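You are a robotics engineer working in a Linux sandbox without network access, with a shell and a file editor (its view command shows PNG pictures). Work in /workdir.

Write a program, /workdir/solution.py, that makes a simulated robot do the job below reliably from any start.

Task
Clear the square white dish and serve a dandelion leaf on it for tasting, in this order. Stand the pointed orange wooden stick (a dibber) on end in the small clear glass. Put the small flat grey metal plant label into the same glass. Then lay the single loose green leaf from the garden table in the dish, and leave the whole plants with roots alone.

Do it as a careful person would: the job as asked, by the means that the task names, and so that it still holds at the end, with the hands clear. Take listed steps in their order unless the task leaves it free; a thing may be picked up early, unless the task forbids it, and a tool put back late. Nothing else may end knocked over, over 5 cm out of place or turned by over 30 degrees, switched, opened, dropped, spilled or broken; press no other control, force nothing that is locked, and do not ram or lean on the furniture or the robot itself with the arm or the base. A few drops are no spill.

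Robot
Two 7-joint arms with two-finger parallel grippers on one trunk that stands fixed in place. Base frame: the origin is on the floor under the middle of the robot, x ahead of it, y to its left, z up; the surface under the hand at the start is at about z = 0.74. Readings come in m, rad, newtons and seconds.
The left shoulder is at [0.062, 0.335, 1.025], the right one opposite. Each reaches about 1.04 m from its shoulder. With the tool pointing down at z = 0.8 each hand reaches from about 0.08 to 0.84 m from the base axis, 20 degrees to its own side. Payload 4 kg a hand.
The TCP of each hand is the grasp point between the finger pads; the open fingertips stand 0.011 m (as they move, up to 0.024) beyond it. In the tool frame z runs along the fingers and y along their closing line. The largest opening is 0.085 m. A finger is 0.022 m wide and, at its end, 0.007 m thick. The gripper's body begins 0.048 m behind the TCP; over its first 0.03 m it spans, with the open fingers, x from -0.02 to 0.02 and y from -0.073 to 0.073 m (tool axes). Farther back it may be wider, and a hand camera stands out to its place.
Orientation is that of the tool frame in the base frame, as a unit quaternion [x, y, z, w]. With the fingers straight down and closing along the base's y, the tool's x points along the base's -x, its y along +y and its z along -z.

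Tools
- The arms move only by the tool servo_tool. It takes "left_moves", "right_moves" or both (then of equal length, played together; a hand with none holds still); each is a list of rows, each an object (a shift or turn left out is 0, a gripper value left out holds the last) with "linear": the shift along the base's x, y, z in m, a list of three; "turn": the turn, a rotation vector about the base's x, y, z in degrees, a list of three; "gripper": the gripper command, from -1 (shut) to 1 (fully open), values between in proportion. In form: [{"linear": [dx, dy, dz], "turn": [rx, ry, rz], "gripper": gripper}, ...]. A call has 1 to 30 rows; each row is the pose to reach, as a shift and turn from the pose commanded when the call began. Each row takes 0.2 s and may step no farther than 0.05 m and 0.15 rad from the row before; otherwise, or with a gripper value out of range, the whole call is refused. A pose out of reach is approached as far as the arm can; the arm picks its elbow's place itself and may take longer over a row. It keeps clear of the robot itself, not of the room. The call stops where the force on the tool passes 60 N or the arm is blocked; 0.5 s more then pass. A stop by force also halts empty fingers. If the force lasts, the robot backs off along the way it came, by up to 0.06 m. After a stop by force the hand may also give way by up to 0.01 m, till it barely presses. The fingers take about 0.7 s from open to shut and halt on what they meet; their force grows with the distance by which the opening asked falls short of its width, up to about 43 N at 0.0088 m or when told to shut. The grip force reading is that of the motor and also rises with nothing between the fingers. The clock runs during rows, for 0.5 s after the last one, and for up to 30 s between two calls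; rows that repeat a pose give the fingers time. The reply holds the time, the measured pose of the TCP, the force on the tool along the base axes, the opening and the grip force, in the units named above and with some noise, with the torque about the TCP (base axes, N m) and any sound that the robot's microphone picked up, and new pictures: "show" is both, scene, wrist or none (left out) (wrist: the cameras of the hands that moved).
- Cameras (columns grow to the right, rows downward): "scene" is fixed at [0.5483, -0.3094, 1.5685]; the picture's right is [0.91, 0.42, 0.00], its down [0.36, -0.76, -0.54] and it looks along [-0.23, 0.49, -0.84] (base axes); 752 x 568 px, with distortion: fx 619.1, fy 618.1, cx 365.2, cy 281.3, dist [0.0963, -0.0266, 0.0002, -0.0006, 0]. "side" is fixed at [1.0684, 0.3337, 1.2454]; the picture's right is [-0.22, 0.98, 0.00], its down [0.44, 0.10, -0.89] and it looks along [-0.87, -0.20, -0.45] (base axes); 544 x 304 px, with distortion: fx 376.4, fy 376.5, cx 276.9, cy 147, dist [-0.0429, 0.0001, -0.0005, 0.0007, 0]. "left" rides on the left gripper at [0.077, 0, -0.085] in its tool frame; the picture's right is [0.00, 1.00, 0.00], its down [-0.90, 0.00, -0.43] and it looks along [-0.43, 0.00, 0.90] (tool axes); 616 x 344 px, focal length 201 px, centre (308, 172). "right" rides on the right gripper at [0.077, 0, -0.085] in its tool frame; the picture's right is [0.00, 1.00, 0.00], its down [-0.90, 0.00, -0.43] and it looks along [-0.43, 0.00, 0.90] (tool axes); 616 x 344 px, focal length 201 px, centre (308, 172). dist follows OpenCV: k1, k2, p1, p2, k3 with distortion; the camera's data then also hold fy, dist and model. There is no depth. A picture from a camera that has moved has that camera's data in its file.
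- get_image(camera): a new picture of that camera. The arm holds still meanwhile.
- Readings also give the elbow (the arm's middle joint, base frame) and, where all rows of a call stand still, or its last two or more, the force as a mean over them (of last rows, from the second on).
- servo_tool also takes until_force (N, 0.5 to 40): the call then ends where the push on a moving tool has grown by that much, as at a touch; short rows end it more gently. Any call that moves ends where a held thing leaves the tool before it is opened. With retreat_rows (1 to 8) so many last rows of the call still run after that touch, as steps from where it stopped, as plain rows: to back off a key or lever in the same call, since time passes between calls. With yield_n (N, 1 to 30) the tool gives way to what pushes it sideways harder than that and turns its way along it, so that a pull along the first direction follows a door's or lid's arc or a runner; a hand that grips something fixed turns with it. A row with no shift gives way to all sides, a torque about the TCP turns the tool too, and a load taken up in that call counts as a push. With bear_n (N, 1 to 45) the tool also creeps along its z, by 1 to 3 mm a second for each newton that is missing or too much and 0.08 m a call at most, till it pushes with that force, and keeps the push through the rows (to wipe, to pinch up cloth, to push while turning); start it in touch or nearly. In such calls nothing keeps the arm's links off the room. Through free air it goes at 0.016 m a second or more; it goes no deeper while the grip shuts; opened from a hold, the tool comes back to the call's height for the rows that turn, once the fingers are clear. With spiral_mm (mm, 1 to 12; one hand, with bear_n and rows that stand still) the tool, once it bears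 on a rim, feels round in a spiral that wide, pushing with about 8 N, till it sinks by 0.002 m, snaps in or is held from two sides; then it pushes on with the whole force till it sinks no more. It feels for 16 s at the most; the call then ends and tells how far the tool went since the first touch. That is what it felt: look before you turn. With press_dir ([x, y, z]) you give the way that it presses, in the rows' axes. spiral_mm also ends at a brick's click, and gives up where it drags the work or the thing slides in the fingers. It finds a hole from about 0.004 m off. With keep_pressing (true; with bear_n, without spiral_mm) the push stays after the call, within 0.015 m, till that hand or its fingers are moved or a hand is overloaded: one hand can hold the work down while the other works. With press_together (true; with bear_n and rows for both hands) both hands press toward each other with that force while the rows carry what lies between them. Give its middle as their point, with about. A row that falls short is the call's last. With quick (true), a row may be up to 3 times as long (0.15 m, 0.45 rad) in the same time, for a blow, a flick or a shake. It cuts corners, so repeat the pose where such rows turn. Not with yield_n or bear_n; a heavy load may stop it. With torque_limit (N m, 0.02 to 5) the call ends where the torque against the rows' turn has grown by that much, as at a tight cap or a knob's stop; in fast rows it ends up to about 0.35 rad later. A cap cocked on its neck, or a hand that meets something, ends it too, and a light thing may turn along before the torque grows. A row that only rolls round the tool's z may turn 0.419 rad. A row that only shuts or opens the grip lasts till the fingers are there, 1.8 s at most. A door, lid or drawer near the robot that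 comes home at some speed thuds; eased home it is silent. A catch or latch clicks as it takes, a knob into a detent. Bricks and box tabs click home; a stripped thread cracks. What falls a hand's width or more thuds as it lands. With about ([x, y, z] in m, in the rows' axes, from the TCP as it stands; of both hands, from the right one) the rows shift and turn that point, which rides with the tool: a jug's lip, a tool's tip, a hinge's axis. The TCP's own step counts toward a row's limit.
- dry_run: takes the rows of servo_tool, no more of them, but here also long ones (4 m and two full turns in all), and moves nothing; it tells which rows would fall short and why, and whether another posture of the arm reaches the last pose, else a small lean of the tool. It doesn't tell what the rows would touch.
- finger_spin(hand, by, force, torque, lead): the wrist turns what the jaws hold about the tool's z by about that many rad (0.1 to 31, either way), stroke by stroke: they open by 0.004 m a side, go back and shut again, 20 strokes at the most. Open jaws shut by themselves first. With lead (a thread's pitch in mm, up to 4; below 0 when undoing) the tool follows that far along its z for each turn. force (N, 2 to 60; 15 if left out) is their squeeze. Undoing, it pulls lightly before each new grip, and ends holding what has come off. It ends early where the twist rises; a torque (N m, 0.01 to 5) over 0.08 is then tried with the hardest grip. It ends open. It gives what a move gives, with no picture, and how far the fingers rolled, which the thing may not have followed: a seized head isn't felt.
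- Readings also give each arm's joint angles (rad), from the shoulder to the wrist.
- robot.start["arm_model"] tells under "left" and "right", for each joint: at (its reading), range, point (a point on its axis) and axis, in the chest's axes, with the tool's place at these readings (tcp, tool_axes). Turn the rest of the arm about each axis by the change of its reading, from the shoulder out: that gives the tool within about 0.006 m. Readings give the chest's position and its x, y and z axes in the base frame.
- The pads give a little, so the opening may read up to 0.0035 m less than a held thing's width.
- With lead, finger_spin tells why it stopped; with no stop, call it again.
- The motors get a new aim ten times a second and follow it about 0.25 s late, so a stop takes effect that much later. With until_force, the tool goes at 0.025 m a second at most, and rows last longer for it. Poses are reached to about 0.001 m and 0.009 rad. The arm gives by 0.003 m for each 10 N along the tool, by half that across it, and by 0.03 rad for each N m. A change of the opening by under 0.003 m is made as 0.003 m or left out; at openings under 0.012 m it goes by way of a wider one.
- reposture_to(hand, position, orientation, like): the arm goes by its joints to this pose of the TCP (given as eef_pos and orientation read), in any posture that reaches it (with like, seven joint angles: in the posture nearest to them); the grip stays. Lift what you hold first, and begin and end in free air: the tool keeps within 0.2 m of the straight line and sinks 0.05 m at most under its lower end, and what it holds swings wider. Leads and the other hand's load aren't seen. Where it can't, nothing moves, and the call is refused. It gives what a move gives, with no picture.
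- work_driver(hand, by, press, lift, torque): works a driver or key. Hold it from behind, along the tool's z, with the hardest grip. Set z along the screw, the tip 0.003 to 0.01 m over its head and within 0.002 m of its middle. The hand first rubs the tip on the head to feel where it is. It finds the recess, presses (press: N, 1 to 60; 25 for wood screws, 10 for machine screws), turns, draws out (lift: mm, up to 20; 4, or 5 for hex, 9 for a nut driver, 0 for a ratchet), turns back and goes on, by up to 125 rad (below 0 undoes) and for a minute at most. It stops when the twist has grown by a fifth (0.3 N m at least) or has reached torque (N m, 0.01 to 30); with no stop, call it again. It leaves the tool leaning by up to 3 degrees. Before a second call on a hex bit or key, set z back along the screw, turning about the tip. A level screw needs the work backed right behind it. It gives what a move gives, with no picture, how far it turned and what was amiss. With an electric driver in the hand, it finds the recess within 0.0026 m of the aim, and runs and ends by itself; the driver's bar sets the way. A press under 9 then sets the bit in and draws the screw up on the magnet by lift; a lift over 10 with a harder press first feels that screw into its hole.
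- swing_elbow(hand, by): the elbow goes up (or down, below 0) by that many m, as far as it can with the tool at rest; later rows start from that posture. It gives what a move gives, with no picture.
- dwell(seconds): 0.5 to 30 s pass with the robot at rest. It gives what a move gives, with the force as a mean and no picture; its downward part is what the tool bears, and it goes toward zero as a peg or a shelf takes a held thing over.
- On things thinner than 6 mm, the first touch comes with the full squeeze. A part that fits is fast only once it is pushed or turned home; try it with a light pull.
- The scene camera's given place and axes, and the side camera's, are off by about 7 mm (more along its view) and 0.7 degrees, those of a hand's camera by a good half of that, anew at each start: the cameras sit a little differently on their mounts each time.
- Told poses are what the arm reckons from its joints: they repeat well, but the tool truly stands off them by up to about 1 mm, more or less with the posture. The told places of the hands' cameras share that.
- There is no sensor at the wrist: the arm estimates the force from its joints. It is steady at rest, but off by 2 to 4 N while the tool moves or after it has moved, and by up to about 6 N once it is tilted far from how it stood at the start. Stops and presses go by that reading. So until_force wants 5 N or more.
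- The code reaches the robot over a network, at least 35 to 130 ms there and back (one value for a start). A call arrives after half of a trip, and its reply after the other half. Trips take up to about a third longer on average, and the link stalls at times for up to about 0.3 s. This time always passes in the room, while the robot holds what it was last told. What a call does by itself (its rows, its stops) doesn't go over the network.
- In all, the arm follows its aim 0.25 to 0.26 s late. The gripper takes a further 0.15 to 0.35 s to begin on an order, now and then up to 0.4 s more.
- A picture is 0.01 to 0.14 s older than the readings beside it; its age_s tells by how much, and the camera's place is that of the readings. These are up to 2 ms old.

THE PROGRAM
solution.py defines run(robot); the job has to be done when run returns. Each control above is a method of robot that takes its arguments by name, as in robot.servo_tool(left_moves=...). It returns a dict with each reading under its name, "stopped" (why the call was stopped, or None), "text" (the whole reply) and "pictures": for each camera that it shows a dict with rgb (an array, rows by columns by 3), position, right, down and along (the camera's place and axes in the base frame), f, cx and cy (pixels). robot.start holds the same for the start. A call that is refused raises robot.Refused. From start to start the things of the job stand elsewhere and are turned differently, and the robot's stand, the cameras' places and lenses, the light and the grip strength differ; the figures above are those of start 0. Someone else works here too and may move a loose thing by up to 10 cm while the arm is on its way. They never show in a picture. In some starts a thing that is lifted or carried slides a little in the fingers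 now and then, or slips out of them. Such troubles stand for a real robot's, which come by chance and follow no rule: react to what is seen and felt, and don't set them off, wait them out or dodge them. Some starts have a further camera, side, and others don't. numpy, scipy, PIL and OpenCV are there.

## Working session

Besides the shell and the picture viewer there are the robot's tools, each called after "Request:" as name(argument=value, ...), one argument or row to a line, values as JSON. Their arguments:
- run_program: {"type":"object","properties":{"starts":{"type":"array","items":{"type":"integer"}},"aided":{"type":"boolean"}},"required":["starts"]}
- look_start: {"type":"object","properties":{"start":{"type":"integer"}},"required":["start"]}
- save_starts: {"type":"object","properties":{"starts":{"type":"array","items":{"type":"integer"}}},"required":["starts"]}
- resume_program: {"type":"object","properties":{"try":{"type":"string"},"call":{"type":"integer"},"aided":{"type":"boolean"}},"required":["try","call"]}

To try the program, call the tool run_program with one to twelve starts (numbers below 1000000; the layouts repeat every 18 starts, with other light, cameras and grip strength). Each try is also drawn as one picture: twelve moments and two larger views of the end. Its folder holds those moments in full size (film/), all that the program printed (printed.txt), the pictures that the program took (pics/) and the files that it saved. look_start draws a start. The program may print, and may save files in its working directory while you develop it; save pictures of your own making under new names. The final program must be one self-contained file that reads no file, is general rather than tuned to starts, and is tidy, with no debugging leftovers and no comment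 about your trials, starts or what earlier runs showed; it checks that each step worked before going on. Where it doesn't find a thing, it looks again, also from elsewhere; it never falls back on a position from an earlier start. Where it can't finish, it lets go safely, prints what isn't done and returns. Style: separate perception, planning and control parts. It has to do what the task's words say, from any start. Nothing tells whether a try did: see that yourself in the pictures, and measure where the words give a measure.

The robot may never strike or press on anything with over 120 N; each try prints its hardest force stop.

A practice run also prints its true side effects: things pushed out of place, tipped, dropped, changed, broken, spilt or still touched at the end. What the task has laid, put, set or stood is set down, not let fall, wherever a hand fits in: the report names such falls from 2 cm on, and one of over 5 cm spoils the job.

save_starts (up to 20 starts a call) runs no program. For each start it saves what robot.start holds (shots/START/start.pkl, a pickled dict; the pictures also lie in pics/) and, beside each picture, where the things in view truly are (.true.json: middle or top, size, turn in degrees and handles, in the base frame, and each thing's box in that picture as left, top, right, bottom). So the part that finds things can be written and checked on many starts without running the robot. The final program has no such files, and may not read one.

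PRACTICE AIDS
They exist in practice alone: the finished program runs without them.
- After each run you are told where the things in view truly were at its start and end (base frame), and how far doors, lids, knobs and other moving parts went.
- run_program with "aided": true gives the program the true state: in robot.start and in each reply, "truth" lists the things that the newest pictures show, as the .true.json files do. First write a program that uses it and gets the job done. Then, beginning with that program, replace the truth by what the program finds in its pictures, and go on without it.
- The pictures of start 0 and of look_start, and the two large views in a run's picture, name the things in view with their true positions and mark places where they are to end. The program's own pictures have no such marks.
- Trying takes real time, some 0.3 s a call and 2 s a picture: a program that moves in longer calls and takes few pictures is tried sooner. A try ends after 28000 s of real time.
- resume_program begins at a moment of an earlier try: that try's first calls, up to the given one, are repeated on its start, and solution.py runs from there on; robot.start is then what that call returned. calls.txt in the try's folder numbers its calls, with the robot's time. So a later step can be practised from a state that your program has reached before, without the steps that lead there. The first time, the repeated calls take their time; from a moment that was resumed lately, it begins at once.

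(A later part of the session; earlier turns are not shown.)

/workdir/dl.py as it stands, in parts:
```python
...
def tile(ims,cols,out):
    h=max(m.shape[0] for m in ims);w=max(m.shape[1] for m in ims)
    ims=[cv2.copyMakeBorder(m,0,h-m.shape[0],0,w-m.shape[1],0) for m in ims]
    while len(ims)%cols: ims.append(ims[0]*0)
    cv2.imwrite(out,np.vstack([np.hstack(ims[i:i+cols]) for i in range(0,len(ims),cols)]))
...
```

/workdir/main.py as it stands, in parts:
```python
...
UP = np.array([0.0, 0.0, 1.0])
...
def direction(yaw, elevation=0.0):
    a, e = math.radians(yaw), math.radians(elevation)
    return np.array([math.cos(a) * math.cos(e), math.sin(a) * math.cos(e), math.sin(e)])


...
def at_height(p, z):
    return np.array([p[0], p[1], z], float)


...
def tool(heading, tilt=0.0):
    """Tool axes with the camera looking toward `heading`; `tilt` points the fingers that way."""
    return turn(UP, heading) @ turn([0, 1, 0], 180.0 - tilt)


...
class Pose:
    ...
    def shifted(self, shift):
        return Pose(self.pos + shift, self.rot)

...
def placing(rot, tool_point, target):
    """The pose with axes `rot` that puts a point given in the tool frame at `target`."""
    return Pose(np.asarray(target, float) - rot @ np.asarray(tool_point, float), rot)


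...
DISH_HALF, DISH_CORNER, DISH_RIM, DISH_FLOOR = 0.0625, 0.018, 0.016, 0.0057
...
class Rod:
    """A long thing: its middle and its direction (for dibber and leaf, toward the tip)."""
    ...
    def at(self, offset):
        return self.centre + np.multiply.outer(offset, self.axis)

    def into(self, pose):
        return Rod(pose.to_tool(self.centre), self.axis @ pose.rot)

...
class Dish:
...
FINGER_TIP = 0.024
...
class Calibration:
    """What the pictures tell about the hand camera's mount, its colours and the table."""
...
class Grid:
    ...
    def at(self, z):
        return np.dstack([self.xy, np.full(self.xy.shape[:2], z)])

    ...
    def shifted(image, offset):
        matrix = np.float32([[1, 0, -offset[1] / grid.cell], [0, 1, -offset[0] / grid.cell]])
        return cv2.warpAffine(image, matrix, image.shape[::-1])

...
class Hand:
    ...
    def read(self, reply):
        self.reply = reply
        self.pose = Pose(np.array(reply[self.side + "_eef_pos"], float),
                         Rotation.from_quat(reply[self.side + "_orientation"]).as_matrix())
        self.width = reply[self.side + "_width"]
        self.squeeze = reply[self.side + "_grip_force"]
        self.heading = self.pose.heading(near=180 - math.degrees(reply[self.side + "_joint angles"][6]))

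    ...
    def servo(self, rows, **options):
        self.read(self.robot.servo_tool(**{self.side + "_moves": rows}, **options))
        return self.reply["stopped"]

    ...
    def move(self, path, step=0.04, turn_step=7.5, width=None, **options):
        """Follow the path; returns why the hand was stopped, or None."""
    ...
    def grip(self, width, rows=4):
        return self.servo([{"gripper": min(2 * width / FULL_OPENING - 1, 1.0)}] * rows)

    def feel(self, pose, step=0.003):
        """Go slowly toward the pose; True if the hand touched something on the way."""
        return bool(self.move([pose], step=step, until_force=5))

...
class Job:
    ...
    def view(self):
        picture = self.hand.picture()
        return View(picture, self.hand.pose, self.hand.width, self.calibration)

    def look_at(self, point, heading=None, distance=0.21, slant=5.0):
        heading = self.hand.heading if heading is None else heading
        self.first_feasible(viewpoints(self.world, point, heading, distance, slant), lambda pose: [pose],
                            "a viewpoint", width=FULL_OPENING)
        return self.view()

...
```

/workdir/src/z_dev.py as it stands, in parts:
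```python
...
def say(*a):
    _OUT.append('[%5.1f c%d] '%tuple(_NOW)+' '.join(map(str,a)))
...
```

View /workdir/m.png

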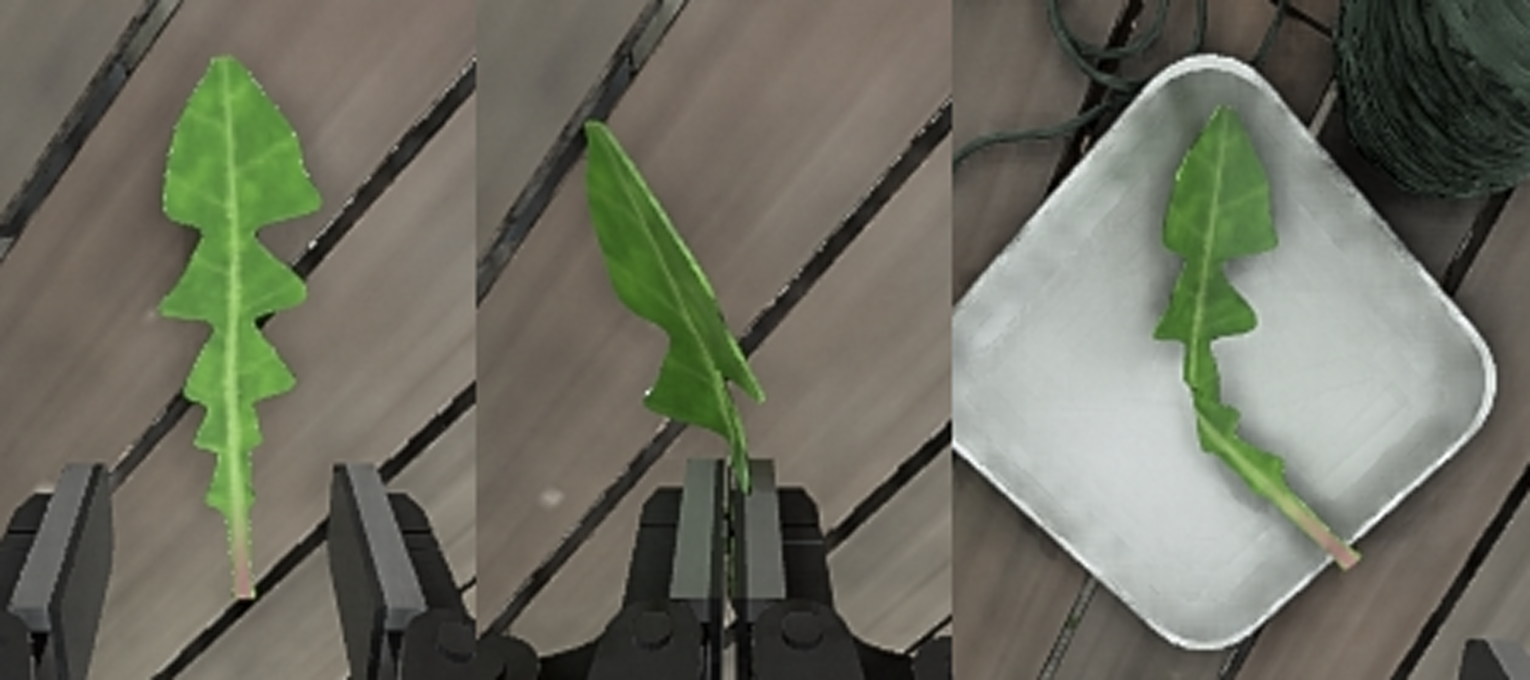

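```bash
cd /workdir && cat > exp1.py <<'E'

def _exp(robot):
    j=Job(robot);hand=j.hand;w=j.world
    j.calibration=Calibration(np.array([-2.4,0.7,3.2])/1000,np.radians([-0.29,-0.01,-0.22]),0.741,np.ones(3))
    w.table=0.741;w.dish=Dish(np.array([0.5265,0.1427,0.741]),71.5)
    leaf=Rod(np.array([0.4721,-0.1697,0.743]),direction(-50.9))
    pose=placing(tool(129.1,TILT),[0,0,FINGER_TIP],leaf.at(OFF)-0.002*UP)
    hand.move([pose.shifted(0.04*UP)],width=0.03)
    hand.move([pose.shifted(0.005*UP)],step=0.015)
    hand.feel(pose.shifted(-0.005*UP),step=0.001)
    hand.servo([{"linear":[0,0,-0.001]}]*2,show='wrist')
    hand.grip(0.0)
    j.view()
    held=leaf.into(hand.pose)
    hand.move([hand.pose.shifted(0.03*UP)],step=0.012)
    hand.servo([{}],show='both');say(tru('dandelion leaf'))
    hand.move([hand.pose.shifted(0.1*UP)],step=0.012)
    hand.servo([{}]*3,show='both');say(tru('dandelion leaf'))
    rot=tool(116.5,TILT)
    lay=placing(rot,[*held.centre[:2],FINGER_TIP],w.dish.centre+(DISH_FLOOR+0.012)*UP)
    hand.move([Pose(at_height(lay.pos,hand.pose.pos[2]),rot)])
    hand.servo([{}]*3,show='both');say(tru('dandelion leaf'))
    hand.move([lay],step=0.01)
    hand.servo([{}]*3,show='both');say(tru('dandelion leaf'))
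    hand.grip(0.02)
    hand.move([hand.pose.shifted(0.06*UP)],step=0.012)
    j.look_at(w.dish.centre);say(tru('dandelion leaf'))
def tru(n):
    t=_T.get(n);return t and (t['centre'],t['own_corners'],t['top_z'],t['lies_open'])
_run=_exp
E
(cat main.py src/z_dev.py exp1.py; echo "OFF=-0.045;TILT=0") > solution.py
```

```text
(no output)
```

Request:
resume_program(
  try="018_start30",
  call=87,
  aided=true,
)

```text
start 30: the program ran to its end; ended at 171 s after 19 calls; force stops 0; side effects: none; picture: runs/019_start30/film.png
truly, at the start (base frame, m): wooden dibber middle [0.48, 0.113, 0.76], turned 161.0 degrees; small glass top [0.47, 0.297, 0.749], turned 34.0 degrees; zinc plant label middle [0.514, 0.121, 0.747], turned -22.0 degrees; dandelion leaf middle [0.47, -0.171, 0.741], its own corners [[0.418, -0.118, 0.741], [0.481, -0.215, 0.743], [0.514, -0.204, 0.743], [0.423, -0.114, 0.741]], 100% lying open; dish top [0.527, 0.141, 0.746], turned 71.0 degrees; small glass middle [0.47, 0.297, 0.769], turned 34.0 degrees; twine spool middle [0.506, 0.036, 0.778], turned 90.0 degrees; twine end middle [0.552, 0.032, 0.752]; square dish middle [0.527, 0.141, 0.749], turned 71.0 degrees; short twine middle [0.591, -0.023, 0.741]; twine coil middle [0.592, 0.064, 0.742]; wooden salad bowl middle [0.715, 0.46, 0.795], turned 90.0 degrees; cigarette stub middle [0.661, 0.046, 0.76], turned 98.0 degrees; cigarette stub middle [0.668, 0.036, 0.753], turned 170.0 degrees; cigarette stub middle [0.675, 0.048, 0.76], turned 78.0 degrees; cigarette stub middle [0.674, 0.047, 0.753], turned -174.0 degrees
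truly, at the end (base frame, m): wooden dibber middle [0.456, 0.312, 0.811], turned 134.0 degrees; small glass top [0.47, 0.297, 0.749], turned 34.0 degrees; zinc plant label middle [0.476, 0.3, 0.772], turned -67.0 degrees; dandelion leaf middle [0.52, 0.147, 0.75], its own corners [[0.493, 0.212, 0.749], [0.514, 0.104, 0.756], [0.548, 0.099, 0.748], [0.492, 0.21, 0.755]], 100% lying open; dish top [0.527, 0.141, 0.746], turned 71.0 degrees; square dish middle [0.527, 0.141, 0.749], turned 71.0 degrees; small glass middle [0.47, 0.297, 0.769], turned 34.0 degrees; twine spool middle [0.506, 0.036, 0.778], turned 90.0 degrees; twine coil middle [0.592, 0.064, 0.742]; twine end middle [0.552, 0.032, 0.752]; cigarette stub middle [0.672, 0.069, 0.753], turned -178.0 degrees; cigarette stub middle [0.661, 0.046, 0.76], turned 98.0 degrees; cigarette stub middle [0.667, 0.058, 0.753], turned 174.0 degrees; ashtray middle [0.67, 0.052, 0.753], turned 90.0 degrees; cigarette stub middle [0.675, 0.048, 0.76], turned 78.0 degrees; cigarette stub middle [0.674, 0.047, 0.753], turned -174.0 degrees
```

```bash
cd /workdir && cat runs/019_start30/out.txt; P=runs/019_start30/pics; ls $P/*.png | tr '\n' ' '; python - <<'E'
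import cv2,glob,numpy as np
from dl import tile
P='runs/019_start30/pics/'
ims=[cv2.resize(cv2.imread(f)[0:260,200:420],None,fx=1.7,fy=1.7,interpolation=cv2.INTER_CUBIC) for f in sorted(glob.glob(P+'*left.png'))[1:]]
tile(ims,4,'m.png')
E
```

```text
[146.8 c3]    servo (443.9,-134.9,763.8) w 0.0301 gf 0.1 F [-0.3, 2.1, 1.4] stopped in row 11 (left hand): the force on the tool changed by as muc
[149.7 c5]    servo (443.6,-135.6,764.5) w 0.0015 gf 22.6 F [-0.7, 1.0, 3.5] 
[152.7 c8] ([0.461, -0.172, 0.762], [[0.424, -0.114, 0.771], [0.463, -0.215, 0.767], [0.487, -0.214, 0.741], [0.425, -0.115, 0.778]], 0.778, 1.0)
[156.6 c10] ([0.455, -0.168, 0.853], [[0.424, -0.114, 0.872], [0.449, -0.209, 0.845], [0.472, -0.203, 0.818], [0.425, -0.115, 0.878]], 0.878, 1.0)
[160.4 c12] ([0.509, 0.148, 0.852], [[0.492, 0.207, 0.872], [0.493, 0.111, 0.844], [0.516, 0.111, 0.816], [0.494, 0.206, 0.878]], 0.878, 1.0)
[164.8 c14] ([0.517, 0.146, 0.762], [[0.492, 0.207, 0.762], [0.519, 0.109, 0.781], [0.519, 0.101, 0.747], [0.493, 0.206, 0.769]], 0.781, 0.94)
[166.6 c15]    servo (506.3,182.6,782.3) w 0.0195 gf 0.1 F [0.5, 0.1, 0.6] 
[170.4 c18] chose a viewpoint (507.4,181.0,853.1) h117 z(0.08,-0.16,-0.98) room 1000.0
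[171.2 c19] ([0.52, 0.147, 0.75], [[0.493, 0.212, 0.749], [0.514, 0.104, 0.756], [0.548, 0.099, 0.748], [0.492, 0.21, 0.755]], 0.757, 1.0)
runs/019_start30/pics/107_left.png runs/019_start30/pics/112_left.png runs/019_start30/pics/114_left.png runs/019_start30/pics/117_left.png runs/019_start30/pics/117_scene.png runs/019_start30/pics/119_left.png runs/019_start30/pics/119_scene.png runs/019_start30/pics/121_left.png runs/019_start30/pics/121_scene.png runs/019_start30/pics/123_left.png runs/019_start30/pics/123_scene.png runs/019_start30/pics/128_left.png 
```

View /workdir/m.png

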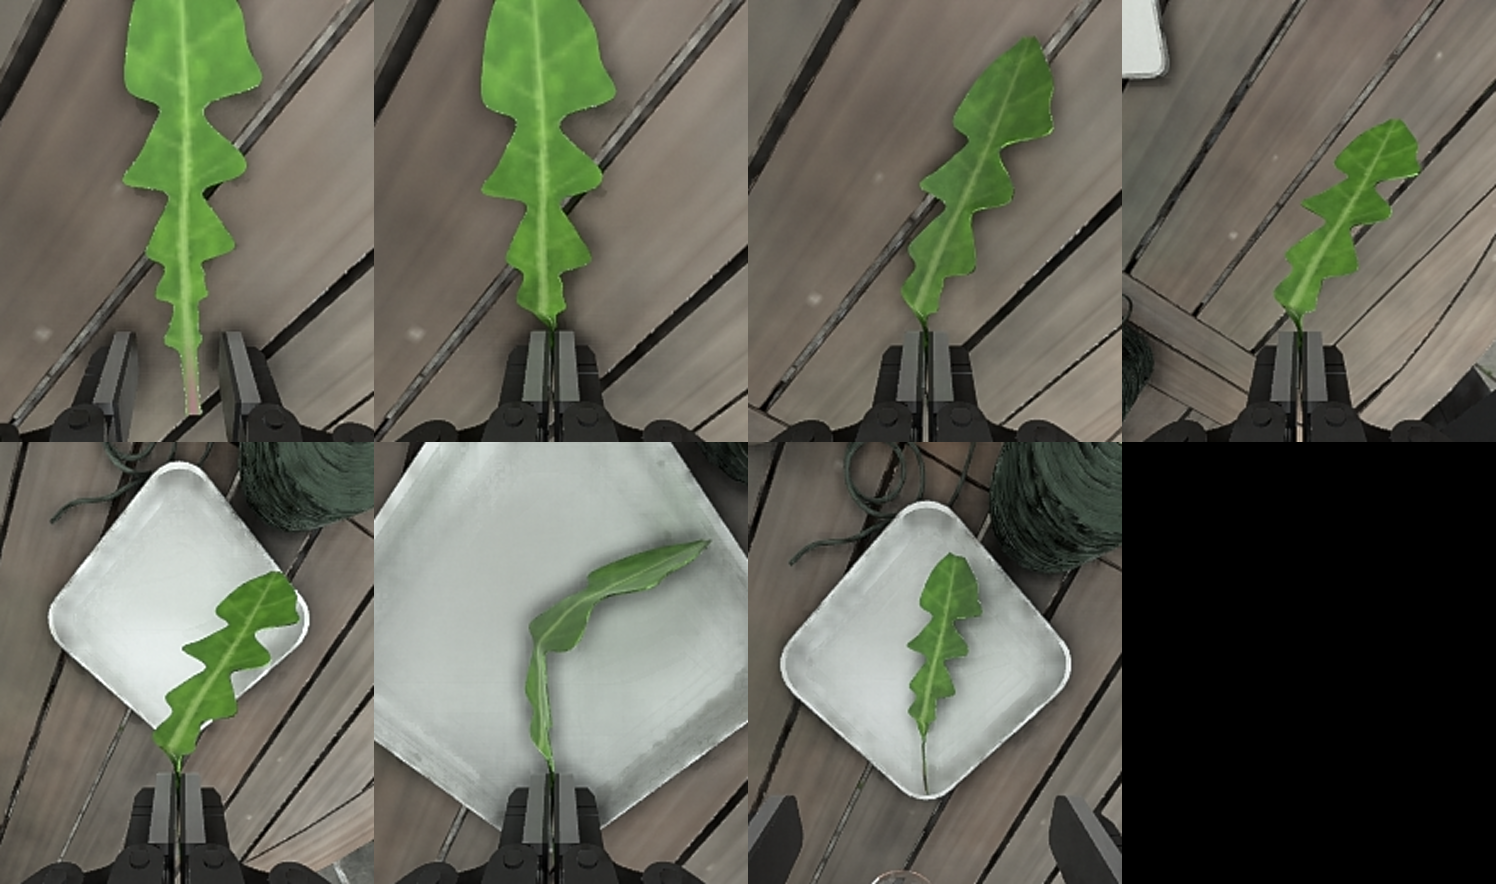

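```bash
cd /workdir && python - <<'E'
s=open('exp1.py').read()
s=s.replace("rot=tool(116.5,TILT)","rot=tool(116.5,LAY)").replace("lay=placing(rot,[*held.centre[:2],FINGER_TIP],w.dish.centre+(DISH_FLOOR+0.012)*UP)","lay=placing(rot,[0,0,FINGER_TIP],w.dish.centre+(DISH_FLOOR+0.011)*UP+0.043*direction(116.5))")
open('exp1.py','w').write(s)
E
(cat main.py src/z_dev.py exp1.py; echo "OFF=-0.045;TILT=0;LAY=-22") > solution.py
cat > lm.py <<'E'
import cv2,glob,sys
from dl import tile
P=sys.argv[1]+'/pics/'
ims=[cv2.resize(cv2.imread(f)[0:260,200:420],None,fx=1.3,fy=1.3,interpolation=cv2.INTER_CUBIC) for f in sorted(glob.glob(P+'*left.png'))[int(sys.argv[2]):]]
tile(ims,5,'m.png')
E
```

```text
(no output)
```

Request:
resume_program(
  try="018_start30",
  call=87,
  aided=true,
)

```text
start 30: the program ran to its end; ended at 172 s after 19 calls; force stops 0; side effects: none; picture: runs/020_start30/film.png
truly, at the start (base frame, m): wooden dibber middle [0.48, 0.113, 0.76], turned 161.0 degrees; small glass top [0.47, 0.297, 0.749], turned 34.0 degrees; zinc plant label middle [0.514, 0.121, 0.747], turned -22.0 degrees; dandelion leaf middle [0.47, -0.171, 0.741], its own corners [[0.418, -0.118, 0.741], [0.481, -0.215, 0.743], [0.514, -0.204, 0.743], [0.423, -0.114, 0.741]], 100% lying open; dish top [0.527, 0.141, 0.746], turned 71.0 degrees; small glass middle [0.47, 0.297, 0.769], turned 34.0 degrees; twine spool middle [0.506, 0.036, 0.778], turned 90.0 degrees; twine end middle [0.552, 0.032, 0.752]; square dish middle [0.527, 0.141, 0.749], turned 71.0 degrees; short twine middle [0.591, -0.023, 0.741]; twine coil middle [0.592, 0.064, 0.742]; wooden salad bowl middle [0.715, 0.46, 0.795], turned 90.0 degrees; cigarette stub middle [0.661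, 0.046, 0.76], turned 98.0 degrees; cigarette stub middle [0.668, 0.036, 0.753], turned 170.0 degrees; cigarette stub middle [0.675, 0.048, 0.76], turned 78.0 degrees; cigarette stub middle [0.674, 0.047, 0.753], turned -174.0 degrees
truly, at the end (base frame, m): wooden dibber middle [0.456, 0.312, 0.811], turned 134.0 degrees; small glass top [0.47, 0.297, 0.749], turned 34.0 degrees; zinc plant label middle [0.476, 0.3, 0.772], turned -67.0 degrees; dandelion leaf middle [0.528, 0.144, 0.749], its own corners [[0.489, 0.204, 0.75], [0.527, 0.101, 0.747], [0.562, 0.102, 0.751], [0.487, 0.2, 0.754]], 100% lying open; dish top [0.527, 0.141, 0.746], turned 71.0 degrees; square dish middle [0.527, 0.141, 0.749], turned 71.0 degrees; small glass middle [0.47, 0.297, 0.769], turned 34.0 degrees; twine spool middle [0.506, 0.036, 0.778], turned 90.0 degrees; twine coil middle [0.592, 0.064, 0.742]; twine end middle [0.552, 0.032, 0.752]; cigarette stub middle [0.672, 0.069, 0.753], turned -178.0 degrees; cigarette stub middle [0.661, 0.046, 0.76], turned 98.0 degrees; cigarette stub middle [0.667, 0.058, 0.753], turned 174.0 degrees; ashtray middle [0.67, 0.052, 0.753], turned 90.0 degrees; cigarette stub middle [0.675, 0.048, 0.76], turned 78.0 degrees; cigarette stub middle [0.674, 0.047, 0.753], turned -174.0 degrees
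```

```bash
cd /workdir && cat runs/020_start30/out.txt; python lm.py runs/020_start30 3
```

```text
[146.8 c3]    servo (444.0,-135.2,763.6) w 0.0304 gf 0.3 F [-1.0, 1.7, 1.9] stopped in row 11 (left hand): the force on the tool changed by as muc
[150.6 c5]    servo (444.1,-135.9,764.4) w 0.0015 gf 22.7 F [0.2, 0.8, 4.2] 
[153.5 c8] ([0.47, -0.167, 0.762], [[0.424, -0.114, 0.775], [0.483, -0.209, 0.763], [0.511, -0.198, 0.743], [0.425, -0.115, 0.781]], 0.781, 1.0)
[157.4 c10] ([0.466, -0.165, 0.854], [[0.425, -0.114, 0.874], [0.473, -0.207, 0.844], [0.499, -0.194, 0.823], [0.426, -0.115, 0.881]], 0.881, 1.0)
[161.3 c12] ([0.522, 0.145, 0.867], [[0.493, 0.207, 0.865], [0.518, 0.103, 0.864], [0.55, 0.105, 0.849], [0.493, 0.207, 0.872]], 0.882, 1.0)
[165.7 c14] ([0.527, 0.146, 0.759], [[0.494, 0.207, 0.752], [0.529, 0.102, 0.762], [0.562, 0.106, 0.751], [0.494, 0.207, 0.759]], 0.77, 1.0)
[167.8 c15]    servo (503.6,189.3,779.6) w 0.0195 gf 0.1 F [-1.2, 1.2, 1.0] 
[171.2 c18] chose a viewpoint (507.5,181.0,853.1) h116 z(0.08,-0.16,-0.98) room 1000.0
[172.0 c19] ([0.528, 0.144, 0.749], [[0.489, 0.204, 0.75], [0.527, 0.101, 0.747], [0.562, 0.102, 0.751], [0.487, 0.2, 0.754]], 0.754, 1.0)
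```

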